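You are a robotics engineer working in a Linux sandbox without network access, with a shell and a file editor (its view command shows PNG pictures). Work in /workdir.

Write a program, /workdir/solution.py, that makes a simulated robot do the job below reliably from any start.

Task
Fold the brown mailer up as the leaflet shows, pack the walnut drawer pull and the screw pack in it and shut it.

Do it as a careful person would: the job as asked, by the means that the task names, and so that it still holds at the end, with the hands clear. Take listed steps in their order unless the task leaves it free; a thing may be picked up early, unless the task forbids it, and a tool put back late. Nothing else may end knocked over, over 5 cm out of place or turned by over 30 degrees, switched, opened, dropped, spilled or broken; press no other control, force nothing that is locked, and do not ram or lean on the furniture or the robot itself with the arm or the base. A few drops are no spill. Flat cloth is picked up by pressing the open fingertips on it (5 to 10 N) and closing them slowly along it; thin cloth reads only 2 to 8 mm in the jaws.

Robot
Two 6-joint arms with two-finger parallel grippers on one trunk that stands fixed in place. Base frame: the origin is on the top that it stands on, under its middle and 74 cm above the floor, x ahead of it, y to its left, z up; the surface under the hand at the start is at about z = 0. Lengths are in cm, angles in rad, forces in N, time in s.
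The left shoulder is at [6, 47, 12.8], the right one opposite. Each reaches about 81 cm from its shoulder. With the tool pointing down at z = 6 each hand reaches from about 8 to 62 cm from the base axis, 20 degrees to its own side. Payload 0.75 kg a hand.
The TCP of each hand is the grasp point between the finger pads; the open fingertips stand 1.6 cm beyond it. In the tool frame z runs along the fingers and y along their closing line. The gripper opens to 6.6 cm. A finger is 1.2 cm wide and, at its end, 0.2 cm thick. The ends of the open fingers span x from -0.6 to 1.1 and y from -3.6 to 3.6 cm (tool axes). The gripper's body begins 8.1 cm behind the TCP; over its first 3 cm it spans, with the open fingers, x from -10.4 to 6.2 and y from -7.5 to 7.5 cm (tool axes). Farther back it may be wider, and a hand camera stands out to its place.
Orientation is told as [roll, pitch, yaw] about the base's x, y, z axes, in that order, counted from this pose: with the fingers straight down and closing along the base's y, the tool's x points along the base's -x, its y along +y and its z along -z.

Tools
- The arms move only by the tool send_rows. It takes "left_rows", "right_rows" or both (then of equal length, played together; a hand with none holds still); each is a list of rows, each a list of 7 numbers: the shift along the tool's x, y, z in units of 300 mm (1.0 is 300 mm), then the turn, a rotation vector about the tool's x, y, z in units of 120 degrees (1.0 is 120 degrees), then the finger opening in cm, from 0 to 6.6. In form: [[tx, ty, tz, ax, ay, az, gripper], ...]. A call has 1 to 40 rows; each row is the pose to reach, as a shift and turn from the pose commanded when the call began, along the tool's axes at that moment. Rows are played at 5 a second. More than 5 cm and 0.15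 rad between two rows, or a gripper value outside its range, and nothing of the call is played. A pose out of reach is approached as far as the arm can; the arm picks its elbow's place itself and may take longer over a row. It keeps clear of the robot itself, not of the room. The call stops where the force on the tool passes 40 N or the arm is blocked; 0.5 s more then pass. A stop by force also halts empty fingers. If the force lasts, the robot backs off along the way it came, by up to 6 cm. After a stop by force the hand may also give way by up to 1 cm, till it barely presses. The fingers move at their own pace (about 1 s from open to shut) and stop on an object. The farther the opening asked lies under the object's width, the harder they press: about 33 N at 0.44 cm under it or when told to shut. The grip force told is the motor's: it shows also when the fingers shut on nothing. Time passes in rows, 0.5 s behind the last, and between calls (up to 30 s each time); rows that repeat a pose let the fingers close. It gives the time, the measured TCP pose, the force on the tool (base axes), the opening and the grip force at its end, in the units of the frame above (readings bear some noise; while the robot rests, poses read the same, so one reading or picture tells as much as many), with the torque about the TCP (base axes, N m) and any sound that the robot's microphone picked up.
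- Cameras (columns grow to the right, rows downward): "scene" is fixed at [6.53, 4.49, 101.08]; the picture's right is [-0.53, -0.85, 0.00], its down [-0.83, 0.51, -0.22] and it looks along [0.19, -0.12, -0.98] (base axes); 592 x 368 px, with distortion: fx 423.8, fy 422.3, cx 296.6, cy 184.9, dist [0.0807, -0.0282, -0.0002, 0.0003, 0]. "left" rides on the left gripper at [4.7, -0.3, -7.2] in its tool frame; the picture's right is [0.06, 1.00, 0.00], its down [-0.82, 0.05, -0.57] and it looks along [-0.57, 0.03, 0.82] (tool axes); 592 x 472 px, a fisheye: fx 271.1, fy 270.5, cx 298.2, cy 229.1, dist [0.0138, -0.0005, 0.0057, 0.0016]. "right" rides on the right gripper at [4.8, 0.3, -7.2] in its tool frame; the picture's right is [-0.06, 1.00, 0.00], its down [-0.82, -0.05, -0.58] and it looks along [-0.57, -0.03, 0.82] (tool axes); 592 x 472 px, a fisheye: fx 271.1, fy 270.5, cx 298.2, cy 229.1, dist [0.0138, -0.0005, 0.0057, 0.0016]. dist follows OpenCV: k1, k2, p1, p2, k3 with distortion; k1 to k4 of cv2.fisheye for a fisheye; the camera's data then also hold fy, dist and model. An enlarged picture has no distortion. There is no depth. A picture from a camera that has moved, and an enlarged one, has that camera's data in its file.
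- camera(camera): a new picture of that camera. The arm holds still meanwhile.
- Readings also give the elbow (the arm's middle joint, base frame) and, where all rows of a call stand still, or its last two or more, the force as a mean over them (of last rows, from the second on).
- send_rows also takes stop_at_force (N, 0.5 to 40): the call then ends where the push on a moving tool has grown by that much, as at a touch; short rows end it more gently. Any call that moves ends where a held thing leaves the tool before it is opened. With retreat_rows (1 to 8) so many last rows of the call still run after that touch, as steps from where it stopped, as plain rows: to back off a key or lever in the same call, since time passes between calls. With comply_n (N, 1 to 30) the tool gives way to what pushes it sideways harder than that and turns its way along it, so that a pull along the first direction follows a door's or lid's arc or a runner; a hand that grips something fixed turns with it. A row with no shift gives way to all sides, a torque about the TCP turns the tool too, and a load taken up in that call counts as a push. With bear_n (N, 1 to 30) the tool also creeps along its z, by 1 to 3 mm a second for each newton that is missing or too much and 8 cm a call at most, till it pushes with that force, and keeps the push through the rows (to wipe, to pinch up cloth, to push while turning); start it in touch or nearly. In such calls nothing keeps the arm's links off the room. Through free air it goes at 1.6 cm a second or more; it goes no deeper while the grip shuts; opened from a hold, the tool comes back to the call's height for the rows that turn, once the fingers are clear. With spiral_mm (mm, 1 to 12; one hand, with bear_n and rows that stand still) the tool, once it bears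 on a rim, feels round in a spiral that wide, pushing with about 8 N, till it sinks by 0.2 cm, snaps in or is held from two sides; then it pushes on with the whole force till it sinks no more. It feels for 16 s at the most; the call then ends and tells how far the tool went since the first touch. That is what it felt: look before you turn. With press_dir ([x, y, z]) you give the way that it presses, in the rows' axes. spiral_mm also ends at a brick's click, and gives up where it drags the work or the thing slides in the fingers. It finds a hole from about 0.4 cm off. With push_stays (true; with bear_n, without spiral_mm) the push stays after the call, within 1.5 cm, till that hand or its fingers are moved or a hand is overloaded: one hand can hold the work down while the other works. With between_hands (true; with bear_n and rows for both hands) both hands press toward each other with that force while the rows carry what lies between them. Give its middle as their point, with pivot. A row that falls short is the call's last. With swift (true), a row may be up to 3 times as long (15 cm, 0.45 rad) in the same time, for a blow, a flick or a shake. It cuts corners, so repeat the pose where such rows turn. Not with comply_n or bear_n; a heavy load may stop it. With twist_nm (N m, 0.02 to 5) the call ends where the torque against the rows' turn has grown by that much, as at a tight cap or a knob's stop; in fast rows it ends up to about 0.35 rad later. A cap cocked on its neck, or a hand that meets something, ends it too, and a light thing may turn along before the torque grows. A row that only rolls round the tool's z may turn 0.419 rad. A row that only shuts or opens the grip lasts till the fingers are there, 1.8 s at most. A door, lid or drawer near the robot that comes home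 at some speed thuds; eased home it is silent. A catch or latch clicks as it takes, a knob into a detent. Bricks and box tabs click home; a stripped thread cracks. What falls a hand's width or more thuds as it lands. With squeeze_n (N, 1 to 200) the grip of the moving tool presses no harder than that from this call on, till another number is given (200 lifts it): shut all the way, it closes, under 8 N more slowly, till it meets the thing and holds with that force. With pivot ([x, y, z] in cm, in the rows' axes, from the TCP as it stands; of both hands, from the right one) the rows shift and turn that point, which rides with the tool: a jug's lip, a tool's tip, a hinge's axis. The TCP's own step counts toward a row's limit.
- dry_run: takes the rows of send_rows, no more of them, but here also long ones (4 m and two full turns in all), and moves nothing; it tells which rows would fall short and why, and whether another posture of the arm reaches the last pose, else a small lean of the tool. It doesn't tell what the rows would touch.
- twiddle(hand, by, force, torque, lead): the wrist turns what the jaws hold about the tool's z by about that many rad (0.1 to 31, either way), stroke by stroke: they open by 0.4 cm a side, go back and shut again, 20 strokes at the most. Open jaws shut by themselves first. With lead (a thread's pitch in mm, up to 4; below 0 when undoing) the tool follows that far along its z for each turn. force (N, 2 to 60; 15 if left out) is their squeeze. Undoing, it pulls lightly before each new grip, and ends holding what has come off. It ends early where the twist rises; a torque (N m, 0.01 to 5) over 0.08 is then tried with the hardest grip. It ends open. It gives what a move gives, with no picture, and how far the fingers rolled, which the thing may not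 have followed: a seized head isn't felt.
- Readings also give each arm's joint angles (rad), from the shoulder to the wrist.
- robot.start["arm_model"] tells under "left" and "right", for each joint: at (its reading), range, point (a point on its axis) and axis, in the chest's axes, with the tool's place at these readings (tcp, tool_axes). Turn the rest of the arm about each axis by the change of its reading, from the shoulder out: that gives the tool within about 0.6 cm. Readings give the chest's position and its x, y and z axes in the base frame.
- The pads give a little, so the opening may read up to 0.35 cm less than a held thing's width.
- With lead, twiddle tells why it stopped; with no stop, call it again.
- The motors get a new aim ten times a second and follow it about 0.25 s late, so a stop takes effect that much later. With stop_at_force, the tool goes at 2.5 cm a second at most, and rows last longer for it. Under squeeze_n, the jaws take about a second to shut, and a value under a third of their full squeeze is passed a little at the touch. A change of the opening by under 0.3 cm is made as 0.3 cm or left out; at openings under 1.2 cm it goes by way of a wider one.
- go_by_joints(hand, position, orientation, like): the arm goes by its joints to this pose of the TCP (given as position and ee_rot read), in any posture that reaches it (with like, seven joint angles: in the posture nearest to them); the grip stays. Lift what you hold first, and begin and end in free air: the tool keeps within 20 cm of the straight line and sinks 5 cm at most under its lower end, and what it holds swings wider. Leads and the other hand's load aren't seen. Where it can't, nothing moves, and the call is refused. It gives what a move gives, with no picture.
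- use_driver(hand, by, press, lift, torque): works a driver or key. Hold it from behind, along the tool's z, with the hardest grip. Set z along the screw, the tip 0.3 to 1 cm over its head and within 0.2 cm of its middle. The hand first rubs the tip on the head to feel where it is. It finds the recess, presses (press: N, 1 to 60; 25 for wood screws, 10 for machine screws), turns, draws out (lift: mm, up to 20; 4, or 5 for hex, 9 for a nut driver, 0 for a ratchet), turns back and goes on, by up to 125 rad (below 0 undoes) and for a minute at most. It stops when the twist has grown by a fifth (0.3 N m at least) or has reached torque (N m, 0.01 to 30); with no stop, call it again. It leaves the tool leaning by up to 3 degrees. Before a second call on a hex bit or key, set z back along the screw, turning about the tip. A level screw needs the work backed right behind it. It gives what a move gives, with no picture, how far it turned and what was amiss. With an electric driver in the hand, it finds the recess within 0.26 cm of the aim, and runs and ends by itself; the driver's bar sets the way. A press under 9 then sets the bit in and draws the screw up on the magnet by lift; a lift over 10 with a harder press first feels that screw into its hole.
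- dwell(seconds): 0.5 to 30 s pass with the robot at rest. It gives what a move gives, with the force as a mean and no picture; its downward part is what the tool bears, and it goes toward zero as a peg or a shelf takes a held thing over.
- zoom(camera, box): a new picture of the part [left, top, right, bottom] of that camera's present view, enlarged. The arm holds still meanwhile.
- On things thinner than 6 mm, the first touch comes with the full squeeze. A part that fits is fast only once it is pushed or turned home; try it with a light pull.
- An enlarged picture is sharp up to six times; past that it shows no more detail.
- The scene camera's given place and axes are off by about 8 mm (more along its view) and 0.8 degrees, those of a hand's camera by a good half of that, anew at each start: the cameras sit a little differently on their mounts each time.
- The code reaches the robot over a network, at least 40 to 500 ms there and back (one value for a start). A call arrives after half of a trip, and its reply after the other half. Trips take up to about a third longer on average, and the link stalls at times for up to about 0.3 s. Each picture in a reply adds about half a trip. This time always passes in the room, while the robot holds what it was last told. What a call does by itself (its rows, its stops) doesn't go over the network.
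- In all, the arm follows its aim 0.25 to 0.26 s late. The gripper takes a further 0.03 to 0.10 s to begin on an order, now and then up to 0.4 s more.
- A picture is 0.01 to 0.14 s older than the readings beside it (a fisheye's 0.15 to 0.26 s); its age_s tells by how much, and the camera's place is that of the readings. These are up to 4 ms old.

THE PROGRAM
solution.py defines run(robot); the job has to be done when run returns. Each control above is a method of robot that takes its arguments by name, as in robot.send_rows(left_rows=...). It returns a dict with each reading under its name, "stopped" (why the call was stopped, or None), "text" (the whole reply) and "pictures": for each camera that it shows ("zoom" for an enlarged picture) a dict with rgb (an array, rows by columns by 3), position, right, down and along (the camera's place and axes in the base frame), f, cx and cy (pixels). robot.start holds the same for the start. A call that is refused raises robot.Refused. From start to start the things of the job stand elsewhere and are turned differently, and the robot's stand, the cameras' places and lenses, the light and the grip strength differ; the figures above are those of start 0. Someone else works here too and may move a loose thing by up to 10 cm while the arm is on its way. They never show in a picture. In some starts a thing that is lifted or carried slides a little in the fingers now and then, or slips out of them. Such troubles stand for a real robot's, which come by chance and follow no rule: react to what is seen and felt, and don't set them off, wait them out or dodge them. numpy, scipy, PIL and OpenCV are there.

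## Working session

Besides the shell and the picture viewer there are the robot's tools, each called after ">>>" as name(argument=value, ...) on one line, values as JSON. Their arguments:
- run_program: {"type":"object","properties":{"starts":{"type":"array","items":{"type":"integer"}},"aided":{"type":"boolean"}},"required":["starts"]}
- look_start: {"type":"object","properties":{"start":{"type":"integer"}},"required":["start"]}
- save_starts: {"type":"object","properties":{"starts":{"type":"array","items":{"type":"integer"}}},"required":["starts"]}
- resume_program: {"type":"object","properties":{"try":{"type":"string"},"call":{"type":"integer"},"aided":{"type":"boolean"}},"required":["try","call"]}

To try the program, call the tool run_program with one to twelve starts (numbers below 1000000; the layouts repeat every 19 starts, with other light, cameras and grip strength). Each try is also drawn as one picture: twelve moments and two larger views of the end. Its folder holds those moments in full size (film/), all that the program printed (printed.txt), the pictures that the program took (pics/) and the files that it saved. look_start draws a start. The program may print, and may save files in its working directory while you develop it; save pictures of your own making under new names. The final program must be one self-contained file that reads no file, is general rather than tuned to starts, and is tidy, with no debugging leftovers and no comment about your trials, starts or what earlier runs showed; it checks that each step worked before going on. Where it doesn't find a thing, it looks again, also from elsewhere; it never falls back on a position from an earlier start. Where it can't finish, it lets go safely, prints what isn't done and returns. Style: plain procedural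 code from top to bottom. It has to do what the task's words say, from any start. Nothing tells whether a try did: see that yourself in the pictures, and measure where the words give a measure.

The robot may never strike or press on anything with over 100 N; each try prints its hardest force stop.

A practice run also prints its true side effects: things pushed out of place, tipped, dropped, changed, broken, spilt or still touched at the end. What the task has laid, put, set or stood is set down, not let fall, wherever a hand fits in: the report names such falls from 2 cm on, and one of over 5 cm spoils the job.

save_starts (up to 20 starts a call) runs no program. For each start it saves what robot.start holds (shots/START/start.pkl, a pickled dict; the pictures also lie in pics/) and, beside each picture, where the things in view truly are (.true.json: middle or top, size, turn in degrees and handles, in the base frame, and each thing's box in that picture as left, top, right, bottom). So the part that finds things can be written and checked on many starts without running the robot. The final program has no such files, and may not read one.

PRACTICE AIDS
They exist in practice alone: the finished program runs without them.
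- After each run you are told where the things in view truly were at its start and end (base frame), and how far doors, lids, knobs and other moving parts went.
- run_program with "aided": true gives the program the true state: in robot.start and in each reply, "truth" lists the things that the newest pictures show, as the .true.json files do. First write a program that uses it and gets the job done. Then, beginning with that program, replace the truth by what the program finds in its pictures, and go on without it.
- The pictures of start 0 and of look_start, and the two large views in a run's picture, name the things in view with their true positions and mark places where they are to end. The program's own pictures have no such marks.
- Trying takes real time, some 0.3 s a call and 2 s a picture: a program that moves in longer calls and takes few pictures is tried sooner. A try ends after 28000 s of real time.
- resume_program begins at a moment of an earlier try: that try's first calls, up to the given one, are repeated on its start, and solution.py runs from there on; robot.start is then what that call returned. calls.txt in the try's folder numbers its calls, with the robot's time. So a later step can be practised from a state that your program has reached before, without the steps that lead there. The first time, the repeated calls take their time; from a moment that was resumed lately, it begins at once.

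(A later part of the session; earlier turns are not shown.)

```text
truly, at the end (base frame, cm): brown mailer middle [18.0, 0.7, 0.2], turned -90.0 degrees; walnut drawer pull middle [16.5, 0.8, 1.6], turned 89.0 degrees; brown mailer inside top [18.4, 0.7, 0.3], turned -90.0 degrees; brown mailer left wall top middle [18.0, 9.7, 5.4], turned to 92.3 degrees (shut 90.0, open 0.0); brown mailer right wall top middle [17.9, -8.3, 5.5], turned to 76.4 degrees (shut 90.0, open 0.0); brown mailer left outer wall middle [18.0, 10.1, 2.8], turned to 89.5 degrees (shut 90.0, open 0.0); brown mailer left lid wing middle [18.1, 8.5, 3.4], turned to 103.0 degrees (shut 90.0, open 0.0); brown mailer right outer wall middle [17.9, -8.6, 2.8], turned to 89.6 degrees (shut 90.0, open 0.0); brown mailer left back ear middle [20.9, 9.7, 2.6], turned to 89.4 degrees (shut 90.0, open 0.0); brown mailer right inner wall middle [17.9, -7.9, 3.0], turned to 102.6 degrees (shut 90.0, open 0.0); brown mailer right back ear middle [20.7, -8.3, 2.6], turned to 89.5 degrees (shut 90.0, open 0.0); brown mailer left inner wall middle [18.0, 9.4, 2.9], turned to 86.9 degrees (shut 90.0, open 0.0); brown mailer right lid wing middle [17.9, -7.1, 3.4], turned to 102.9 degrees (shut 90.0, open 0.0); brown mailer left front ear middle [15.1, 9.8, 2.7], turned to 89.4 degrees (shut 90.0, open 0.0); brown mailer right front ear middle [14.9, -8.3, 2.7], turned to 89.5 degrees (shut 90.0, open 0.0); brown mailer lid middle [18.0, 0.7, 5.2], turned to 91.4 degrees (shut 90.0, open 0.0)
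truly, parts that move: brown mailer back wall turns from 90 (shut) to 0 (open) degrees: -0 at the start, -0 to 147.1 on the way, 91.3 at the end; brown mailer lid turns from 90 (shut) to 0 (open) degrees: -0 at the start, -39 to 91.4 on the way, 91.4 at the end; brown mailer left back ear turns from 90 (shut) to 0 (open) degrees: 0 at the start, -26 to 165.2 on the way, 89.4 at the end; brown mailer left lid wing turns from 90 (shut) to 0 (open) degrees: 0 at the start, 0 to 172 on the way, 103 at the end; brown mailer right back ear turns from 90 (shut) to 0 (open) degrees: 0 at the start, -26 to 166.8 on the way, 89.5 at the end; brown mailer right lid wing turns from 90 (shut) to 0 (open) degrees: 0 at the start, 0 to 172 on the way, 102.9 at the end; brown mailer tuck flap turns from 90 (shut) to 0 (open) degrees: -0 at the start, -0.5 to 111.7 on the way, 88.1 at the end; brown mailer left outer wall turns from 90 (shut) to 0 (open) degrees: -0 at the start, -0.1 to 90.5 on the way, 89.5 at the end

start 46: the program ran to its end; ended at 811 s after 332 calls; force stops 0; side effects: order box is still touched; picture: runs/054_start46/film.png
truly, at the start (base frame, cm): brown mailer middle [26.9, -0.2, 0.2], turned -51.0 degrees; walnut drawer pull middle [39.9, -33.7, 1.3], turned -151.0 degrees; brown mailer inside top [27.2, 0.0, 0.3], turned -51.0 degrees; screw pack middle [16.4, -33.7, 1.1], turned -50.0 degrees; brown mailer back wall middle [33.0, 4.7, 0.2], turned to -0.0 degrees (shut 90.0, open 0.0); brown mailer front wall middle [20.9, -5.1, 0.2], turned to 0.0 degrees (shut 90.0, open 0.0); brown mailer right outer wall middle [34.4, -9.6, 0.2], turned to -0.0 degrees (shut 90.0, open 0.0); brown mailer right back ear middle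 [39.9, -4.2, 0.2], turned to 0.0 degrees (shut 90.0, open 0.0); brown mailer right front ear middle [28.0, -13.8, 0.2], turned to -0.0 degrees (shut 90.0, open 0.0); brown mailer right wall top middle [36.3, -11.9, 0.2], turned to -0.0 degrees (shut 90.0, open 0.0); brown mailer left outer wall middle [19.4, 9.1, 0.2], turned to -0.0 degrees (shut 90.0, open 0.0); brown mailer lid middle [39.0, 9.5, 0.2], turned to -0.0 degrees (shut 90.0, open 0.0); brown mailer left back ear middle [25.9, 13.3, 0.2], turned to 0.0 degrees (shut 90.0, open 0.0); brown mailer left front ear middle [13.9, 3.7, 0.2], turned to -0.0 degrees (shut 90.0, open 0.0); brown mailer right inner wall middle [38.1, -14.1, 0.2], turned to 0.0 degrees (shut 90.0, open 0.0); brown mailer right lid wing middle [45.4, 1.6, 0.2], turned to 0.0 degrees (shut 90.0, open 0.0)
truly, at the end (base frame, cm): brown mailer middle [15.9, 0.0, 0.2], turned -90.0 degrees; walnut drawer pull middle [30.4, -45.3, 1.3], turned 179.0 degrees; brown mailer inside top [16.3, 0.0, 0.3], turned -90.0 degrees; screw pack middle [36.8, -37.6, 1.1], turned -160.0 degrees; brown mailer left front ear middle [12.9, 8.9, 2.8], turned to 93.9 degrees (shut 90.0, open 0.0); brown mailer left outer wall middle [16.0, 12.0, 0.2], turned to 0.4 degrees (shut 90.0, open 0.0); brown mailer left back ear middle [19.0, 8.9, 2.8], turned to 92.3 degrees (shut 90.0, open 0.0); brown mailer front wall middle [10.6, 0.1, 2.8], turned to 87.2 degrees (shut 90.0, open 0.0); brown mailer left wall top middle [16.0, 15.0, 0.2], turned to -0.5 degrees (shut 90.0, open 0.0); brown mailer left inner wall middle [16.0, 17.9, 0.2], turned to 0.5 degrees (shut 90.0, open 0.0); brown mailer back wall middle [21.2, 0.0, 2.8], turned to 86.6 degrees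 (shut 90.0, open 0.0); brown mailer left lid wing middle [21.7, 10.1, 10.5], turned to 0.3 degrees (shut 90.0, open 0.0); brown mailer lid middle [21.6, 0.0, 10.4], turned to 0.6 degrees (shut 90.0, open 0.0); brown mailer right front ear middle [12.9, -9.0, 2.8], turned to 88.4 degrees (shut 90.0, open 0.0); brown mailer right back ear middle [19.0, -9.0, 2.8], turned to 88.0 degrees (shut 90.0, open 0.0); brown mailer right inner wall middle [15.9, -10.1, 5.6], turned to 78.6 degrees (shut 90.0, open 0.0)
truly, parts that move: brown mailer back wall turns from 90 (shut) to 0 (open) degrees: -0 at the start, -0 to 146.4 on the way, 86.6 at the end; brown mailer front wall turns from 90 (shut) to 0 (open) degrees: 0 at the start, 0 to 147 on the way, 87.2 at the end; brown mailer right outer wall turns from 90 (shut) to 0 (open) degrees: -0 at the start, -0.5 to 90.6 on the way, 51.9 at the end; brown mailer right back ear turns from 90 (shut) to 0 (open) degrees: 0 at the start, -23.9 to 164.2 on the way, 88 at the end; brown mailer right front ear turns from 90 (shut) to 0 (open) degrees: -0 at the start, -28.8 to 164.2 on the way, 88.4 at the end; brown mailer right wall top turns from 90 (shut) to 0 (open) degrees: -0 at the start, -0.6 to 71.6 on the way, 35.2 at the end; brown mailer left outer wall turns from 90 (shut) to 0 (open) degrees: -0 at the start, -0.1 to 2.6 on the way, 0.4 at the end; brown mailer lid turns from 90 (shut) to 0 (open) degrees: -0 at the start, -0.1 to 6.5 on the way, 0.6 at the end

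start 47: the program ran to its end; ended at 1040 s after 440 calls; force stops 3, the hardest at 49 N; side effects: none; picture: runs/054_start47/film.png
truly, at the start (base frame, cm): brown mailer middle [16.2, -2.4, 0.2], turned -113.0 degrees; walnut drawer pull middle [24.9, -28.2, 1.3], turned -40.0 degrees; brown mailer inside top [16.6, -2.6, 0.3], turned -113.0 degrees; screw pack middle [42.5, -19.7, 1.1], turned 67.0 degrees; brown mailer left back ear middle [27.7, 4.9, 0.2], turned to 0.0 degrees (shut 90.0, open 0.0); brown mailer left lid wing middle [34.5, 0.8, 0.2], turned to 0.0 degrees (shut 90.0, open 0.0); brown mailer back wall middle [23.4, -5.5, 0.2], turned to -0.0 degrees (shut 90.0, open 0.0); brown mailer lid middle [30.4, -8.5, 0.2], turned to -0.0 degrees (shut 90.0, open 0.0); brown mailer left outer wall middle [20.9, 8.6, 0.2], turned to -0.0 degrees (shut 90.0, open 0.0); brown mailer left wall top middle [22.1, 11.4, 0.2], turned to -0.0 degrees (shut 90.0, open 0.0); brown mailer left inner wall middle [23.2, 14.1, 0.2], turned to -0.0 degrees (shut 90.0, open 0.0); brown mailer tuck flap middle [37.1, -11.3, 0.2], turned to -0.0 degrees (shut 90.0, open 0.0); brown mailer left front ear middle [13.6, 10.9, 0.2], turned to -0.0 degrees (shut 90.0, open 0.0); brown mailer right lid wing middle [26.6, -17.8, 0.2], turned to 0.0 degrees (shut 90.0, open 0.0); brown mailer front wall middle [9.1, 0.6, 0.2], turned to 0.0 degrees (shut 90.0, open 0.0); brown mailer right back ear middle [18.9, -15.7, 0.2], turned to 0.0 degrees (shut 90.0, open 0.0)
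truly, at the end (base frame, cm): brown mailer middle [19.0, 0.5, 0.2], turned -89.0 degrees; walnut drawer pull middle [17.5, 0.2, 1.6], turned 90.0 degrees; brown mailer inside top [19.4, 0.5, 0.3], turned -89.0 degrees; brown mailer left wall top middle [18.8, 9.5, 5.4], turned to 94.8 degrees (shut 90.0, open 0.0); brown mailer right wall top middle [19.1, -8.5, 5.5], turned to 79.1 degrees (shut 90.0, open 0.0); brown mailer left outer wall middle [18.8, 9.9, 2.8], turned to 89.5 degrees (shut 90.0, open 0.0); brown mailer left lid wing middle [18.9, 8.3, 3.4], turned to 103.0 degrees (shut 90.0, open 0.0); brown mailer right outer wall middle [19.1, -8.8, 2.8], turned to 89.6 degrees (shut 90.0, open 0.0); brown mailer left back ear middle [21.7, 9.6, 2.6], turned to 89.5 degrees (shut 90.0, open 0.0); brown mailer right inner wall middle [19.1, -8.1, 3.0], turned to 99.9 degrees (shut 90.0, open 0.0); brown mailer left inner wall middle [18.8, 9.2, 2.8], turned to 84.4 degrees (shut 90.0, open 0.0); brown mailer right lid wing middle [19.1, -7.2, 3.4], turned to 103.0 degrees (shut 90.0, open 0.0); brown mailer right back ear middle [21.9, -8.5, 2.6], turned to 89.5 degrees (shut 90.0, open 0.0); brown mailer left front ear middle [15.9, 9.5, 2.7], turned to 89.4 degrees (shut 90.0, open 0.0); brown mailer right front ear middle [16.1, -8.5, 2.7], turned to 89.4 degrees (shut 90.0, open 0.0); brown mailer lid middle [19.0, 0.5, 5.2], turned to 91.3 degrees (shut 90.0, open 0.0)
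truly, parts that move: brown mailer left back ear turns from 90 (shut) to 0 (open) degrees: 0 at the start, -22.4 to 166.1 on the way, 89.5 at the end; brown mailer left lid wing turns from 90 (shut) to 0 (open) degrees: 0 at the start, -0.2 to 172 on the way, 103 at the end; brown mailer back wall turns from 90 (shut) to 0 (open) degrees: -0 at the start, -0 to 145.8 on the way, 91.3 at the end; brown mailer lid turns from 90 (shut) to 0 (open) degrees: -0 at the start, -38.9 to 91.3 on the way, 91.3 at the end; brown mailer left outer wall turns from 90 (shut) to 0 (open) degrees: -0 at the start, -0.1 to 90.5 on the way, 89.5 at the end; brown mailer left wall top turns from 90 (shut) to 0 (open) degrees: -0 at the start, -1.2 to 99.5 on the way, 94.8 at the end; brown mailer left inner wall turns from 90 (shut) to 0 (open) degrees: -0 at the start, -0 to 131.5 on the way, 84.4 at the end; brown mailer tuck flap turns from 90 (shut) to 0 (open) degrees: -0 at the start, -0 to 115.6 on the way, 88.2 at the end

start 51: the program ran to its end; ended at 1030 s after 426 calls; force stops 0; side effects: none; picture: runs/054_start51/film.png
truly, at the start (base frame, cm): brown mailer middle [15.7, -2.2, 0.2], turned 79.0 degrees; walnut drawer pull middle [34.1, 9.7, 1.3], turned -40.0 degrees; brown mailer inside top [15.4, -2.1, 0.3], turned 79.0 degrees; screw pack middle [11.0, 22.1, 1.1], turned 71.0 degrees; brown mailer front wall middle [23.4, -3.7, 0.2], turned to 0.0 degrees (shut 90.0, open 0.0); brown mailer left front ear middle [21.1, -14.7, 0.2], turned to -0.0 degrees (shut 90.0, open 0.0); brown mailer right front ear middle [25.4, 7.4, 0.2], turned to -0.0 degrees (shut 90.0, open 0.0); brown mailer left outer wall middle [13.5, -14.0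, 0.2], turned to -0.0 degrees (shut 90.0, open 0.0); brown mailer right inner wall middle [19.1, 15.4, 0.2], turned to 0.0 degrees (shut 90.0, open 0.0); brown mailer left wall top middle [12.9, -16.9, 0.2], turned to -0.0 degrees (shut 90.0, open 0.0); brown mailer right wall top middle [18.6, 12.5, 0.2], turned to -0.0 degrees (shut 90.0, open 0.0); brown mailer left inner wall middle [12.3, -19.7, 0.2], turned to -0.0 degrees (shut 90.0, open 0.0); brown mailer right outer wall middle [18.0, 9.6, 0.2], turned to -0.0 degrees (shut 90.0, open 0.0); brown mailer back wall middle [8.1, -0.7, 0.2], turned to -0.0 degrees (shut 90.0, open 0.0); brown mailer left back ear middle [6.1, -11.8, 0.2], turned to 0.0 degrees (shut 90.0, open 0.0); brown mailer right back ear middle [10.4, 10.3, 0.2], turned to 0.0 degrees (shut 90.0, open 0.0)
truly, at the end (base frame, cm): brown mailer middle [17.7, 0.7, 0.2], turned -89.0 degrees; walnut drawer pull middle [16.1, 0.7, 1.6], turned -90.0 degrees; brown mailer left wall top middle [17.6, 9.7, 5.4], turned to 93.9 degrees (shut 90.0, open 0.0); brown mailer right wall top middle [17.8, -8.3, 5.5], turned to 76.5 degrees (shut 90.0, open 0.0); brown mailer left lid wing middle [17.6, 8.5, 3.6], turned to 103.0 degrees (shut 90.0, open 0.0); brown mailer left outer wall middle [17.6, 10.1, 2.8], turned to 89.5 degrees (shut 90.0, open 0.0); brown mailer right lid wing middle [17.7, -7.1, 3.6], turned to 103.0 degrees (shut 90.0, open 0.0); brown mailer right outer wall middle [17.8, -8.6, 2.8], turned to 89.6 degrees (shut 90.0, open 0.0); brown mailer left inner wall middle [17.6, 9.3, 2.8], turned to 85.3 degrees (shut 90.0, open 0.0); brown mailer right inner wall middle [17.8, -7.9, 3.0], turned to 102.5 degrees (shut 90.0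, open 0.0); brown mailer left front ear middle [14.7, 9.7, 2.7], turned to 89.4 degrees (shut 90.0, open 0.0); brown mailer right front ear middle [14.8, -8.3, 2.7], turned to 89.5 degrees (shut 90.0, open 0.0); brown mailer lid middle [17.7, 0.7, 5.5], turned to 88.3 degrees (shut 90.0, open 0.0); brown mailer back wall middle [22.8, 0.8, 2.8], turned to 91.4 degrees (shut 90.0, open 0.0); brown mailer tuck flap middle [12.8, 0.7, 3.2], turned to 91.2 degrees (shut 90.0, open 0.0); brown mailer front wall middle [12.5, 0.7, 2.8], turned to 89.0 degrees (shut 90.0, open 0.0)
truly, parts that move: brown mailer front wall turns from 90 (shut) to 0 (open) degrees: 0 at the start, 0 to 147.2 on the way, 89 at the end; brown mailer left front ear turns from 90 (shut) to 0 (open) degrees: -0 at the start, -29.3 to 156.2 on the way, 89.4 at the end; brown mailer right front ear turns from 90 (shut) to 0 (open) degrees: -0 at the start, -29.5 to 164.3 on the way, 89.5 at the end; brown mailer left outer wall turns from 90 (shut) to 0 (open) degrees: -0 at the start, -0.1 to 90.5 on the way, 89.5 at the end; brown mailer right inner wall turns from 90 (shut) to 0 (open) degrees: 0 at the start, 0 to 128 on the way, 102.5 at the end; brown mailer left wall top turns from 90 (shut) to 0 (open) degrees: -0 at the start, -0.8 to 99.5 on the way, 93.9 at the end; brown mailer right wall top turns from 90 (shut) to 0 (open) degrees: -0 at the start, -0.6 to 84.3 on the way, 76.5 at the end; brown mailer left inner wall turns from 90 (shut) to 0 (open) degrees: -0 at the start, -0 to 133.4 on the way, 85.3 at the end

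start 52: the program ran to its end; ended at 1058 s after 409 calls; force stops 0; side effects: none; picture: runs/054_start52/film.png
truly, at the start (base frame, cm): brown mailer middle [16.7, 4.1, 0.2], turned -116.0 degrees; walnut drawer pull middle [13.9, -21.0, 1.3], turned 13.0 degrees; brown mailer inside top [17.1, 3.9, 0.3], turned -116.0 degrees; screw pack middle [10.5, -32.1, 1.1], turned -152.0 degrees; brown mailer right lid wing middle [26.3, -11.8, 0.2], turned to 0.0 degrees (shut 90.0, open 0.0); brown mailer left inner wall middle [24.5, 20.2, 0.2], turned to -0.0 degrees (shut 90.0, open 0.0); brown mailer left wall top middle [23.2, 17.6, 0.2], turned to -0.0 degrees (shut 90.0, open 0.0); brown mailer right back ear middle [18.7, -9.4, 0.2], turned to 0.0 degrees (shut 90.0, open 0.0); brown mailer tuck flap middle [37.2, -5.8, 0.2], turned to -0.0 degrees (shut 90.0, open 0.0); brown mailer left outer wall middle [21.9, 14.9, 0.2], turned to -0.0 degrees (shut 90.0, open 0.0); brown mailer right inner wall middle [8.9, -12.0, 0.2], turned to 0.0 degrees (shut 90.0, open 0.0); brown mailer lid middle [30.6, -2.7, 0.2], turned to -0.0 degrees (shut 90.0, open 0.0); brown mailer left back ear middle [28.5, 10.8, 0.2], turned to 0.0 degrees (shut 90.0, open 0.0); brown mailer right wall top middle [10.2, -9.4, 0.2], turned to -0.0 degrees (shut 90.0, open 0.0); brown mailer left front ear middle [14.7, 17.5, 0.2], turned to -0.0 degrees (shut 90.0, open 0.0)
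truly, at the end (base frame, cm): brown mailer middle [16.7, -0.4, 0.2], turned -92.0 degrees; walnut drawer pull middle [15.2, -0.3, 1.6], turned 87.0 degrees; brown mailer inside top [17.1, -0.4, 0.3], turned -92.0 degrees; brown mailer right wall top middle [16.3, -9.4, 5.5], turned to 77.5 degrees (shut 90.0, open 0.0); brown mailer left wall top middle [17.0, 8.6, 5.4], turned to 94.3 degrees (shut 90.0, open 0.0); brown mailer right back ear middle [19.1, -9.6, 2.6], turned to 89.5 degrees (shut 90.0, open 0.0); brown mailer right outer wall middle [16.3, -9.8, 2.8], turned to 89.6 degrees (shut 90.0, open 0.0); brown mailer right inner wall middle [16.3, -9.1, 3.0], turned to 101.6 degrees (shut 90.0, open 0.0); brown mailer right lid wing middle [16.4, -8.2, 3.4], turned to 103.0 degrees (shut 90.0, open 0.0); brown mailer left outer wall middle [17.1, 8.9, 2.8], turned to 89.5 degrees (shut 90.0, open 0.0); brown mailer left back ear middle [19.9, 8.5, 2.6], turned to 89.4 degrees (shut 90.0, open 0.0); brown mailer left lid wing middle [17.0, 7.3, 3.4], turned to 103.0 degrees (shut 90.0, open 0.0); brown mailer left inner wall middle [17.0, 8.2, 2.8], turned to 84.9 degrees (shut 90.0, open 0.0); brown mailer right front ear middle [13.3, -9.3, 2.7], turned to 89.4 degrees (shut 90.0, open 0.0); brown mailer left front ear middle [14.1, 8.7, 2.7], turned to 89.4 degrees (shut 90.0, open 0.0); brown mailer lid middle [16.7, -0.4, 5.2], turned to 91.3 degrees (shut 90.0, open 0.0)
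truly, parts that move: brown mailer right lid wing turns from 90 (shut) to 0 (open) degrees: 0 at the start, 0 to 172 on the way, 103 at the end; brown mailer left inner wall turns from 90 (shut) to 0 (open) degrees: -0 at the start, -0 to 119.5 on the way, 84.9 at the end; brown mailer left wall top turns from 90 (shut) to 0 (open) degrees: -0 at the start, -0.7 to 98.9 on the way, 94.3 at the end; brown mailer right back ear turns from 90 (shut) to 0 (open) degrees: 0 at the start, -28.9 to 165.6 on the way, 89.5 at the end; brown mailer tuck flap turns from 90 (shut) to 0 (open) degrees: -0 at the start, -1 to 117 on the way, 88.2 at the end; brown mailer left outer wall turns from 90 (shut) to 0 (open) degrees: -0 at the start, -0.1 to 90.5 on the way, 89.5 at the end; brown mailer right inner wall turns from 90 (shut) to 0 (open) degrees: 0 at the start, 0 to 132 on the way, 101.6 at the end; brown mailer lid turns from 90 (shut) to 0 (open) degrees: -0 at the start, -39.1 to 91.3 on the way, 91.3 at the end

start 53: the program ran to its end; ended at 783 s after 311 calls; force stops 0; side effects: order box is still touched; picture: runs/054_start53/film.png
truly, at the start (base frame, cm): brown mailer middle [17.6, 8.7, 0.2], turned -105.0 degrees; walnut drawer pull middle [5.9, -17.9, 1.3], turned 28.0 degrees; brown mailer inside top [18.0, 8.6, 0.3], turned -105.0 degrees; screw pack middle [23.3, -23.2, 1.1], turned -115.0 degrees; brown mailer lid middle [32.6, 4.7, 0.2], turned to -0.0 degrees (shut 90.0, open 0.0); brown mailer left lid wing middle [35.3, 14.5, 0.2], turned to 0.0 degrees (shut 90.0, open 0.0); brown mailer tuck flap middle [39.6, 2.8, 0.2], turned to -0.0 degrees (shut 90.0, open 0.0); brown mailer back wall middle [25.2,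 6.7, 0.2], turned to -0.0 degrees (shut 90.0, open 0.0); brown mailer left back ear middle [28.0, 17.6, 0.2], turned to 0.0 degrees (shut 90.0, open 0.0); brown mailer right lid wing middle [30.0, -5.1, 0.2], turned to 0.0 degrees (shut 90.0, open 0.0); mailer leaflet middle [58.0, 14.7, 13.3], turned -101.0 degrees; brown mailer left outer wall middle [20.8, 20.3, 0.2], turned to -0.0 degrees (shut 90.0, open 0.0); brown mailer right back ear middle [22.1, -4.1, 0.2], turned to 0.0 degrees (shut 90.0, open 0.0); brown mailer left wall top middle [21.5, 23.2, 0.2], turned to -0.0 degrees (shut 90.0, open 0.0); brown mailer left inner wall middle [22.3, 26.0, 0.2], turned to -0.0 degrees (shut 90.0, open 0.0); brown mailer right outer wall middle [14.5, -2.8, 0.2], turned to -0.0 degrees (shut 90.0, open 0.0)
truly, at the end (base frame, cm): brown mailer middle [17.1, -0.4, 0.2], turned -92.0 degrees; walnut drawer pull middle [30.7, -45.4, 1.3], turned -1.0 degrees; brown mailer inside top [17.5, -0.4, 0.3], turned -92.0 degrees; brown mailer left front ear middle [14.5, 8.7, 2.7], turned to 90.7 degrees (shut 90.0, open 0.0); brown mailer left outer wall middle [17.6, 11.6, 0.2], turned to 0.4 degrees (shut 90.0, open 0.0); brown mailer left back ear middle [20.5, 8.3, 2.8], turned to 92.7 degrees (shut 90.0, open 0.0); brown mailer left wall top middle [17.7, 14.5, 0.2], turned to -0.5 degrees (shut 90.0, open 0.0); brown mailer front wall middle [11.8, -0.2, 2.8], turned to 88.1 degrees (shut 90.0, open 0.0); brown mailer left inner wall middle [17.8, 17.4, 0.2], turned to 0.4 degrees (shut 90.0, open 0.0); brown mailer back wall middle [22.3, -0.6, 2.8], turned to 87.4 degrees (shut 90.0, open 0.0); brown mailer left lid wing middle [23.0, 9.4, 10.5], turned to 0.9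 degrees (shut 90.0, open 0.0); brown mailer lid middle [22.6, -0.7, 10.4], turned to 1.0 degrees (shut 90.0, open 0.0); brown mailer right front ear middle [13.7, -9.3, 2.7], turned to 88.5 degrees (shut 90.0, open 0.0); brown mailer right back ear middle [19.7, -9.6, 2.8], turned to 88.1 degrees (shut 90.0, open 0.0); brown mailer right inner wall middle [16.7, -10.5, 5.5], turned to 79.2 degrees (shut 90.0, open 0.0); brown mailer right outer wall middle [16.6, -11.4, 2.3], turned to 51.9 degrees (shut 90.0, open 0.0)
truly, parts that move: brown mailer lid turns from 90 (shut) to 0 (open) degrees: -0 at the start, -0 to 6.8 on the way, 1 at the end; brown mailer left lid wing turns from 90 (shut) to 0 (open) degrees: 0 at the start, 0 to 1.1 on the way, 0.9 at the end; brown mailer tuck flap turns from 90 (shut) to 0 (open) degrees: -0 at the start, -0 to 0.2 on the way, 0.1 at the end; brown mailer back wall turns from 90 (shut) to 0 (open) degrees: -0 at the start, -0.1 to 147.3 on the way, 87.4 at the end; brown mailer left back ear turns from 90 (shut) to 0 (open) degrees: 0 at the start, -26.7 to 166.5 on the way, 92.7 at the end; brown mailer right lid wing turns from 90 (shut) to 0 (open) degrees: 0 at the start, 0 to 37.8 on the way, 16 at the end; brown mailer left outer wall turns from 90 (shut) to 0 (open) degrees: -0 at the start, -0 to 2.1 on the way, 0.4 at the end; brown mailer right back ear turns from 90 (shut) to 0 (open) degrees: 0 at the start, -26.7 to 165.3 on the way, 88.1 at the end

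start 55: the program ran to its end; ended at 1127 s after 422 calls; force stops 1, the hardest at 40 N; side effects: none; picture: runs/054_start55/film.png
truly, at the start (base frame, cm): brown mailer middle [14.0, -0.8, 0.2], turned -98.0 degrees; walnut drawer pull middle [19.1, -34.6, 1.3], turned -156.0 degrees; brown mailer inside top [14.4, -0.9, 0.3], turned -98.0 degrees; screw pack middle [30.0, -23.6, 1.1], turned 63.0 degrees; brown mailer right inner wall middle [11.4, -18.5, 0.2], turned to 0.0 degrees (shut 90.0, open 0.0); brown mailer right lid wing middle [27.9, -13.1, 0.2], turned to 0.0 degrees (shut 90.0, open 0.0); brown mailer right back ear middle [20.0, -13.0, 0.2], turned to 0.0 degrees (shut 90.0, open 0.0); brown mailer right wall top middle [11.9, -15.6, 0.2], turned to -0.0 degrees (shut 90.0, open 0.0); brown mailer right outer wall middle [12.3, -12.7, 0.2], turned to -0.0 degrees (shut 90.0, open 0.0); brown mailer right front ear middle [4.8, -10.8, 0.2], turned to -0.0 degrees (shut 90.0, open 0.0); brown mailer lid middle [29.3, -3.1, 0.2], turned to -0.0 degrees (shut 90.0, open 0.0); brown mailer tuck flap middle [36.5, -4.1, 0.2], turned to -0.0 degrees (shut 90.0, open 0.0); brown mailer back wall middle [21.8, -1.9, 0.2], turned to -0.0 degrees (shut 90.0, open 0.0)
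truly, at the end (base frame, cm): brown mailer middle [16.4, -0.3, 0.2], turned -93.0 degrees; walnut drawer pull middle [14.8, -0.4, 1.6], turned -94.0 degrees; brown mailer inside top [16.8, -0.4, 0.3], turned -93.0 degrees; brown mailer right wall top middle [15.9, -9.3, 5.6], turned to 72.7 degrees (shut 90.0, open 0.0); brown mailer left wall top middle [16.9, 8.7, 5.4], turned to 94.1 degrees (shut 90.0, open 0.0); brown mailer right back ear middle [18.7, -9.5, 2.6], turned to 89.5 degrees (shut 90.0, open 0.0); brown mailer right lid wing middle [15.9, -8.1, 3.5], turned to 103.0 degrees (shut 90.0, open 0.0); brown mailer right outer wall middle [15.9, -9.7, 2.8], turned to 89.8 degrees (shut 90.0, open 0.0); brown mailer right inner wall middle [15.9, -9.0, 3.1], turned to 106.2 degrees (shut 90.0, open 0.0); brown mailer left lid wing middle [16.8, 7.4, 3.6], turned to 103.1 degrees (shut 90.0, open 0.0); brown mailer left outer wall middle [16.9, 9.0, 2.8], turned to 89.5 degrees (shut 90.0, open 0.0); brown mailer left back ear middle [19.7, 8.5, 2.6], turned to 89.4 degrees (shut 90.0, open 0.0); brown mailer left inner wall middle [16.9, 8.3, 2.8], turned to 85.1 degrees (shut 90.0, open 0.0); brown mailer right front ear middle [12.9, -9.2, 2.7], turned to 89.5 degrees (shut 90.0, open 0.0); brown mailer left front ear middle [13.9, 8.8, 2.7], turned to 89.4 degrees (shut 90.0, open 0.0); brown mailer lid middle [16.4, -0.3, 5.4], turned to 89.0 degrees (shut 90.0, open 0.0)
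truly, parts that move: brown mailer right inner wall turns from 90 (shut) to 0 (open) degrees: 0 at the start, 0 to 129.2 on the way, 106.2 at the end; brown mailer right lid wing turns from 90 (shut) to 0 (open) degrees: 0 at the start, 0 to 172 on the way, 103 at the end; brown mailer right back ear turns from 90 (shut) to 0 (open) degrees: 0 at the start, -30.5 to 161.5 on the way, 89.5 at the end; brown mailer right wall top turns from 90 (shut) to 0 (open) degrees: -0 at the start, -0.6 to 79.5 on the way, 72.7 at the end; brown mailer right outer wall turns from 90 (shut) to 0 (open) degrees: -0 at the start, -0.1 to 91.6 on the way, 89.8 at the end; brown mailer right front ear turns from 90 (shut) to 0 (open) degrees: -0 at the start, -27.7 to 166.5 on the way, 89.5 at the end; brown mailer lid turns from 90 (shut) to 0 (open) degrees: -0 at the start, -40.5 to 89 on the way, 89 at the end; brown mailer tuck flap turns from 90 (shut) to 0 (open) degrees: -0 at the start, -0 to 117 on the way, 90.5 at the end
```

```bash
cd /workdir; N=9 W=140 ./brief 54; ./tr 54 19 236 270; ./tr 53 19 236 249
```

```text
== runs/054_start19
[27 37s] spot pack right None [40.0, -21.4, 1.1] 174.0 0
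[302 759s]  Trouble('the right side wall does not lock')
[302 759s] MARK fail: bw=87 fw=88 lbe=92 lfe=90 rbe=88 rfe=88 riw=79 row=52 | 17.5,0.4,-88 | l[ 1 -5 -2] r[ 0  1 -2]g6.40
== runs/054_start24
  ! 249 stopped in row 4 (left hand): 40 N
[251 554s] FIT FAILED ('left front ear', 'front wall')
  ! 261 stopped in row 28 (left hand): 40 N
  ! 262 stopped in row 3 (right hand): 50 N
[264 581s] FIT FAILED ('left front ear', 'front wall')
  ! 311 heard: click
  ! 346 heard: click
[427 1029s] spot pull scene [ 17.6  -0.3 -76.4] [15.9, 0.5, 1.6] -79.0 0
[453 1098s] MARK 12 shut the lid: lbe=89 lfe=89 liw=86 llw=103 low=90 lwt=94 rbe=89 rfe=89 riw=95 rlw=103 row=90 rwt=84 | 16.7,1.0,-81 | l[1
== runs/054_start26
[306 848s]  Trouble('the right side wall does not lock')
[306 848s] MARK fail: bw=87 fw=88 lbe=92 lfe=93 rbe=88 rfe=89 riw=79 | 16.9,0.2,-92 | l[ 0 -3 -2] r[0 0 0]g6.37
== runs/054_start39
[184 394s] FIT FAILED ('right front ear', 'front wall')
  ! 185 stopped in row 4 (left hand): 42 N
[189 398s] see fold_ears d[-2  0  0] rfe=64/53 BAD fw=88/90
  ! 190 stopped in row 6 (left hand): 40 N
  ! 191 stopped in row 4 (left hand): 40 N
[193 407s] see fold_ears d[-1 -1  0] rfe=67/53 BAD fw=88/90
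  ! 265 heard: click
  ! 299 heard: click
[407 1012s] MARK 12 shut the lid: lbe=89 lfe=89 liw=86 llw=103 low=90 lwt=94 rbe=90 rfe=90 riw=102 rlw=103 row=90 rwt=77 | 19.1,1.4,-90 | l[
== runs/054_start40
[24 32s] spot pack scene [ 26.  -33.9 -94.2] [24.8, -33.3, 1.1] 63.0 0
  ! 180 stopped in row 32 (right hand): 41 N
  ! 181 stopped in row 3 (left hand): 50 N
[183 431s] FIT FAILED ('right front ear', 'front wall')
[291 754s] see fold_side d[ 1 -4  0] BAD bw=88/87 fw=87/88 row=49/52? rwt=51/40? riw=72/77
[323 855s]  Trouble('the right side wall does not lock')
[323 855s] MARK fail: bw=87 fw=88 lbe=92 lfe=90 rbe=88 rfe=88 riw=78 | 17.8,1.0,-89 | l[ 1 -3 -1] r[ 1  0 -3]g6.40
== runs/054_start44
[247 552s] see fold_side d[ 1 -1 -1] bw=84/82 fw=86/88 row=47/52? rwt=60/43? riw=39/73 BAD
  ! 257 heard: click
  ! 291 heard: click
[399 970s] MARK 12 shut the lid: lbe=89 lfe=89 liw=87 llw=103 low=90 lwt=92 rbe=90 rfe=90 riw=103 rlw=103 row=90 rwt=76 | 18.0,0.7,-90 | l[-
== runs/054_start46
[27 36s] spot pack right None [16.4, -33.7, 1.1] -50.0 0
[31 41s] spot pack left None [16.4, -33.7, 1.1] -50.0 0
[35 46s] spot pack right None [16.4, -33.7, 1.1] -50.0 0
[332 810s] see fold_side d[ 1 -3  0] BAD bw=88/87 fw=88/87 row=49/52? rwt=60/35? riw=46/79 BAD
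[332 810s]  Trouble('the right side wall does not lock')
[332 810s] MARK fail: bw=87 fw=87 lbe=92 lfe=94 rbe=88 rfe=88 riw=79 | 15.9,0.0,-90 | l[ 0 -4 -2] r[ 0  0 -1]g6.42
== runs/054_start47
  ! 203 stopped in row 4 (right hand): 49 N
[205 420s] FIT FAILED ('right front ear', 'front wall')
  ! 206 stopped in row 6 (left hand): 40 N
[223 456s] see pin d[-4  2  1] BAD
[232 481s] see fold_ears d[-3  2  0] BAD rfe=90/91 fw=81/81
[241 506s] see fold_ears d[-4  1  0] BAD rbe=91/92? bw=83/83
  ! 297 heard: click
  ! 332 heard: click
[440 1039s] MARK 12 shut the lid: lbe=90 lfe=89 liw=84 llw=103 low=90 lwt=95 rbe=90 rfe=89 riw=100 rlw=103 row=90 rwt=79 | 19.0,0.5,-89 | l[
== runs/054_start51
  ! 283 heard: click
  ! 318 heard: click
[385 933s] spot pack left [20.6  2.1 88.8] [20.8, 3.3, 1.4] 91.0 0
[426 1030s] MARK 12 shut the lid: lbe=89 lfe=89 liw=85 llw=103 low=90 lwt=94 rbe=90 rfe=90 riw=102 rlw=103 row=90 rwt=76 | 17.7,0.7,-89 | l[
== runs/054_start52
[24 27s] spot pack scene [   9.2  -31.  -161.9] [10.5, -32.1, 1.1] -152.0 0
[27 36s] spot pack right [  9.3 -31.5  29.4] [10.5, -32.1, 1.1] -152.0 0
[29 38s] spot pack right [  9.2 -31.5  30.7] [10.5, -32.1, 1.1] -152.0 0
[34 43s] spot pack right [  9.2 -31.5  28.8] [10.5, -32.1, 1.1] -152.0 0
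[97 166s] see raise_front_wall d[-1 -1 -1] rfe=11/15 BAD
  ! 267 heard: click
  ! 300 heard: click
[355 932s] spot pack right [ 36.8 -36.4  18.6] [38.0, -36.5, 1.1] -159.0 0
[409 1057s] MARK 12 shut the lid: lbe=89 lfe=89 liw=85 llw=103 low=90 lwt=94 rbe=90 rfe=89 riw=102 rlw=103 row=90 rwt=78 | 16.7,-0.4,-92 | l
== runs/054_start53
  ! 47 stopped in row 21 (right hand): the held thing left the tool
[296 740s] see fold_side d[ 0 -3  1] BAD bw=88/87 fw=87/88 row=52/52 rwt=27/37? riw=86/79
[311 782s]  Trouble('the right side wall does not lock')
[311 782s] MARK fail: bw=87 fw=88 lbe=93 lfe=91 rbe=88 rfe=88 riw=79 row=52 | 17.1,-0.4,-92 | l[ 2 -3  0] r[-1  0 -1]
== runs/054_start55
[285 720s] see raise_side d[ 0 -1 -2] BAD fw=88/88?
[297 768s] see fold_side d[-1  0 -2] BAD low=50/49 fw=89/90 bw=89/89
  ! 312 heard: click
[330 856s] see fold_wings_and_flap d[ 0 -1 -2] BAD tf=51/53? l=-20/-21
[332 856s] see fold_wings_and_flap d[-1 -1 -2] BAD l=-20/-21 llw=1/0?
[372 1003s] see stow d[ 0  0 -2] BAD
[378 1015s] see lies_in_tray d[ 0  0 -2] BAD
[387 1034s] see stow d[ 0  0 -2] BAD
[422 1126s] MARK 12 shut the lid: lbe=89 lfe=89 liw=85 llw=103 low=90 lwt=94 l=89 rbe=90 rfe=90 riw=106 rlw=103 row=90 rwt=73 | 16.4,-0.3,-9
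[236] nudge_back_wall: bw=88 | 18.3,2.1,-87 | l[-3 1 -2] r[0 0 0]
[237] roll_over: bw=74 riw=4 rlw=19 row=84 rwt=4 | 18.3,2.1,-87 | l[-3 1 -2] r[1 1 -1]
[238] roll_over: riw=10 row=91 rwt=13 | 18.3,2.1,-87 | l[-3 1 -2] r[0 1 1]
[239] roll_over: riw=12 rwt=36 | 18.3,2.1,-87 | l[-3 1 -2] r[-1 1 2]
[240] roll_over: row=87 rwt=64 | 18.3,2.1,-87 | l[-3 1 -2] r[-2 1 2]
[241] roll_over: rbe=104 riw=15 row=90 rwt=74 | 18.3,2.1,-87 | l[-3 1 -2] r[-4 0 5]
[242] roll_over: rbe=101 rfe=110 riw=58 rwt=60 | 18.3,2.1,-87 | l[-3 1 -2] r[-3 1 5]
[243] roll_over: rbe=96 rfe=103 riw=82 rwt=58 | 18.3,2.1,-87 | l[-3 1 -2] r[-2 2 5]
 ! 244 stopped in row 1 (right hand): the held thing left the tool
[245] roll_over: rbe=89 rfe=91 riw=105 rwt=50 | 18.3,2.1,-87 | l[-2 1 -2] r[-1 1 3]
[246] roll_over: rfe=90 riw=118 rwt=54 | 18.3,2.1,-87 | l[-2 1 -2] r[-2 1 2]g1.05
[247] roll_over: bw=76 riw=121 rwt=42 | 18.3,2.0,-87 | l[-2 0 -2] r[-3 1 2]g1.55
[248] roll_over: riw=123 rwt=56 | 18.3,1.9,-87 | l[-1 0 -2] r[2 0 1]g1.07
[249] roll_over: rwt=40 | 18.2,1.8,-87 | l[-1 0 -2] r[-2 1 -1]g1.70
[250] roll_over: bw=79 rwt=58 | 18.1,1.7,-87 | l[0 -1 -2] r[4 -1 -2]g1.18
[251] roll_over: rwt=41 | 18.1,1.7,-87 | l[0 -1 -2] r[-1 -1 -4]g1.77
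[252] roll_over: riw=120 rwt=60 | 18.0,1.6,-87 | l[0 -2 -2] r[6 -2 -5]g1.25
[253] roll_over: rbe=86 riw=73 row=52 rwt=37 | 18.1,1.6,-87 | l[0 -2 -2] r[1 1 -3]
[256] see fold_side d[2 -2 0] bw=80/80 fw=89/88 row=49/52 rwt=43/37? riw=73/73
[258] nudge_back_wall: bw=88 rlw=15 | 18.0,1.7,-87 | l[0 -2 -2] r[1 2 -2]
[259] roll_over: rbe=89 row=84 | 18.0,1.7,-87 | l[-1 -2 -2] r[2 1 -3]
[260] roll_over: riw=102 row=87 rwt=50 | 18.0,1.7,-87 | l[-1 -2 -2] r[1 1 -1]
[261] roll_over: riw=116 row=89 rwt=48 | 18.0,1.7,-87 | l[-1 -2 -2] r[0 0 -2]
[262] roll_over: riw=121 rwt=59 | 18.0,1.6,-87 | l[-1 -2 -2] r[-3 -1 -1]g0.80
[263] roll_over: riw=131 rwt=32 | 17.9,1.5,-87 | l[1 -3 -2] r[-4 -2 0]g1.55
[264] roll_over: riw=118 rwt=61 | 17.9,1.3,-87 | l[1 -4 -2] r[2 -3 -2]g1.12
[265] roll_over: riw=132 rwt=30 | 17.9,1.3,-87 | l[1 -4 -2] r[-3 -2 -2]g1.70
[266] roll_over: riw=118 rwt=61 | 17.8,1.2,-87 | l[1 -4 -2] r[4 -3 -4]g1.23
[267] roll_over: riw=132 rwt=30 | 17.8,1.2,-87 | l[1 -4 -2] r[-2 -3 -4]g1.75
[268] roll_over: riw=118 rwt=62 | 17.7,1.0,-87 | l[1 -4 -2] r[6 -3 -6]g1.30
[269] roll_over: riw=78 row=52 rwt=37 | 17.8,1.0,-87 | l[1 -4 -2] r[2 1 -3]
[236] roll_over: riw=10 row=91 rwt=12 | 18.2,1.8,-87 | l[-2 1 -2] r[1 1 1]
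[237] roll_over: riw=12 rwt=36 | 18.2,1.8,-87 | l[-2 1 -2] r[-1 0 1]
[238] roll_over: row=88 rwt=61 | 18.2,1.8,-87 | l[-2 0 -2] r[-2 1 3]
[239] roll_over: rwt=84 | 18.2,1.8,-87 | l[-2 0 -2] r[-2 1 3]
[240] roll_over: rbe=98 rfe=98 riw=36 row=91 rwt=80 | 18.2,1.8,-87 | l[-2 0 -2] r[-2 1 4]
[241] roll_over: rbe=96 riw=58 rwt=82 | 18.2,1.8,-87 | l[-2 0 -2] r[-2 2 3]
[242] roll_over: rbe=89 rfe=89 riw=74 row=88 | 18.2,1.8,-87 | l[-2 0 -2] r[-1 1 2]
[243] roll_over: bw=83 riw=83 | 18.2,1.8,-87 | l[-2 0 -2] r[-3 1 3]g1.35
[244] roll_over: riw=127 row=90 rwt=38 | 18.2,1.8,-87 | l[-2 0 -2] r[-4 2 6]g1.40
 ! 245 heard: click
[245] roll_over: riw=101 rwt=80 | 18.2,1.8,-87 | l[-2 0 -2] r[0 1 3]g1.05
[246] roll_over: rwt=78 | 18.2,1.8,-87 | l[-2 0 -2] r[-1 0 0]
[249] see fold_side d[-1 1 0] bw=88/88 fw=88/88 row=89/90 rwt=72/78 riw=116/101
[249] MARK 7 ight side wall: bw=88 fw=88 lbe=93 lfe=90 rfe=89 riw=101 row=90 rwt=78 | 18.2,1.8,-87 | l[-2 0 -2] r[0 -1 1]
```

```bash
cd /workdir && ./tr 54 39 172 200; echo; ./tr 54 40 172 196; echo; ./tr 54 47 196 225; echo; ./tr 54 24 222 266
```

```text
[172] overfold: bw=146 lbe=-24 rbe=-24 | 18.5,1.3,-90 | l[-1 1 0] r[-3 4 7]
[173] overfold: lbe=-11 l=2 rbe=-11 | 18.4,1.3,-90 | l[-1 1 0] r[0 -1 0]
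[176] see fold_back_wall d[0 0 0] bw=88/87 rbe=-11/-11 rlw=18/16
[176] MARK 5 the back wall: bw=87 fw=91 lbe=-11 lfe=-28 rbe=-11 rlw=16 | 18.4,1.3,-90 | l[-1 1 0] r[-1 1 0]
[178] see fold_ears d[0 0 0] rfe=-25/-25? rbe=-11/-11
 ! 181 stopped in row 32 (right hand): 42 N
[181] fold_ear: rfe=93 | 18.4,1.7,-91 | l[-6 2 0] r[0 0 0]g2.96
 ! 182 stopped in row 4 (left hand): 51 N
[184] FIT FAILED ('right front ear', 'front wall')
 ! 185 stopped in row 4 (left hand): 42 N
[189] see fold_ears d[-2 0 0] rfe=64/53 BAD fw=88/90
 ! 190 stopped in row 6 (left hand): 40 N
[190] fold_ear: | 19.3,1.9,-89 | l[-7 4 1] r[0 0 0]g4.35
 ! 191 stopped in row 4 (left hand): 40 N
[193] see fold_ears d[-1 -1 0] rfe=67/53 BAD fw=88/90
[195] fold_ear: rfe=90 | 19.5,1.8,-88 | l[-6 4 0] r[2 -2 -3]
[200] see fold_ears d[-1 -1 0] rfe=90/90 fw=84/84

[172] overfold: lbe=-11 l=2 rbe=-11 | 17.6,1.7,-91 | l[0 0 0] r[0 1 0]
[175] see fold_back_wall d[0 0 1] bw=87/87 rbe=-11/-11 rlw=17/17
[175] MARK 5 the back wall: bw=87 fw=90 lbe=-11 lfe=-23 rbe=-11 rlw=17 | 17.6,1.7,-91 | l[0 0 0] r[-2 -1 1]
[177] see fold_ears d[-1 0 1] rfe=-22/-22? rbe=-11/-11
 ! 180 stopped in row 32 (right hand): 41 N
[180] fold_ear: rfe=94 | 17.6,2.1,-91 | l[-5 1 0] r[0 0 0]g2.52
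 ! 181 stopped in row 3 (left hand): 50 N
[183] FIT FAILED ('right front ear', 'front wall')
[190] see fold_ears d[-1 -1 0] rfe=53/54 fw=82/82
[194] fold_ear: rfe=90 riw=0 row=0 rwt=0 | 19.0,2.6,-87 | l[-5 2 0] r[0 -1 -1]

[197] see fold_back_wall d[-1 0 1] bw=87/87 rbe=-10/-10 rlw=18/16
[197] MARK 5 the back wall: bw=87 fw=87 lbe=-10 lfe=-13 rbe=-10 rlw=16 | 17.7,1.3,-93 | l[-1 0 1] r[-1 0 0]
[199] see fold_ears d[-1 0 1] rfe=-10/-10? rbe=-1/-10 BAD
 ! 202 stopped in row 32 (right hand): 40 N
[202] fold_ear: rfe=96 | 17.6,1.7,-93 | l[-5 1 1] r[0 0 0]g2.61
 ! 203 stopped in row 4 (right hand): 49 N
[205] FIT FAILED ('right front ear', 'front wall')
 ! 206 stopped in row 6 (left hand): 40 N
[210] see fold_ears d[-2 2 1] rfe=55/52 fw=84/86
[211] unpin: | 18.8,3.5,-91 t1 | l[1 0 -3] r[0 0 -2]g4.72
[215] slide_tray: fw=90 row=-2 | 18.3,3.5,-92 t1 | l[-1 -1 -3]g0.17 r[0 0 1]
[216] slide_tray: fw=88 | 18.2,0.2,-91 t1 | l[1 -2 -2] r[-1 0 1]
[220] see bring_back d[-1 1 1]
[221] pin: | 18.3,0.1,-91 t1 | l[0 -1 1] r[-1 1 2]
[223] see pin d[-4 2 1] BAD

[224] fold_ear: rbe=90 | 18.6,1.9,-85 | l[-4 5 0] r[-1 1 -1]
[229] see fold_ears d[-1 -2 0] rbe=90/90? bw=82/81
[230] unpin: | 18.6,1.7,-85 | l[-1 1 -1] r[0 0 1]
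[232] pin: | 18.6,1.7,-85 | l[1 -1 -2] r[0 -1 -1]
[234] see pin d[0 1 0]
[236] see fold_ears d[0 1 0] lfe=-20/-20? lbe=-10/-9
[240] fold_ear: lfe=72 | 18.3,1.1,-83 | l[1 1 1] r[6 1 -1]
[245] see fold_ears d[0 0 0] lfe=70/72 fw=77/78
 ! 248 stopped in row 24 (left hand): 44 N
[248] fold_ear: fw=73 lfe=95 | 18.3,0.8,-83 | l[0 0 0]g2.60 r[9 2 -1]
 ! 249 stopped in row 4 (left hand): 40 N
[251] FIT FAILED ('left front ear', 'front wall')
[258] see fold_ears d[0 0 -1] lfe=71/72 fw=84/84
 ! 261 stopped in row 28 (left hand): 40 N
[261] fold_ear: fw=82 lfe=114 liw=1 low=-0 lwt=1 | 17.8,0.4,-80 | l[0 0 0]g2.48 r[10 3 -1]
 ! 262 stopped in row 3 (right hand): 50 N
[264] FIT FAILED ('left front ear', 'front wall')
```

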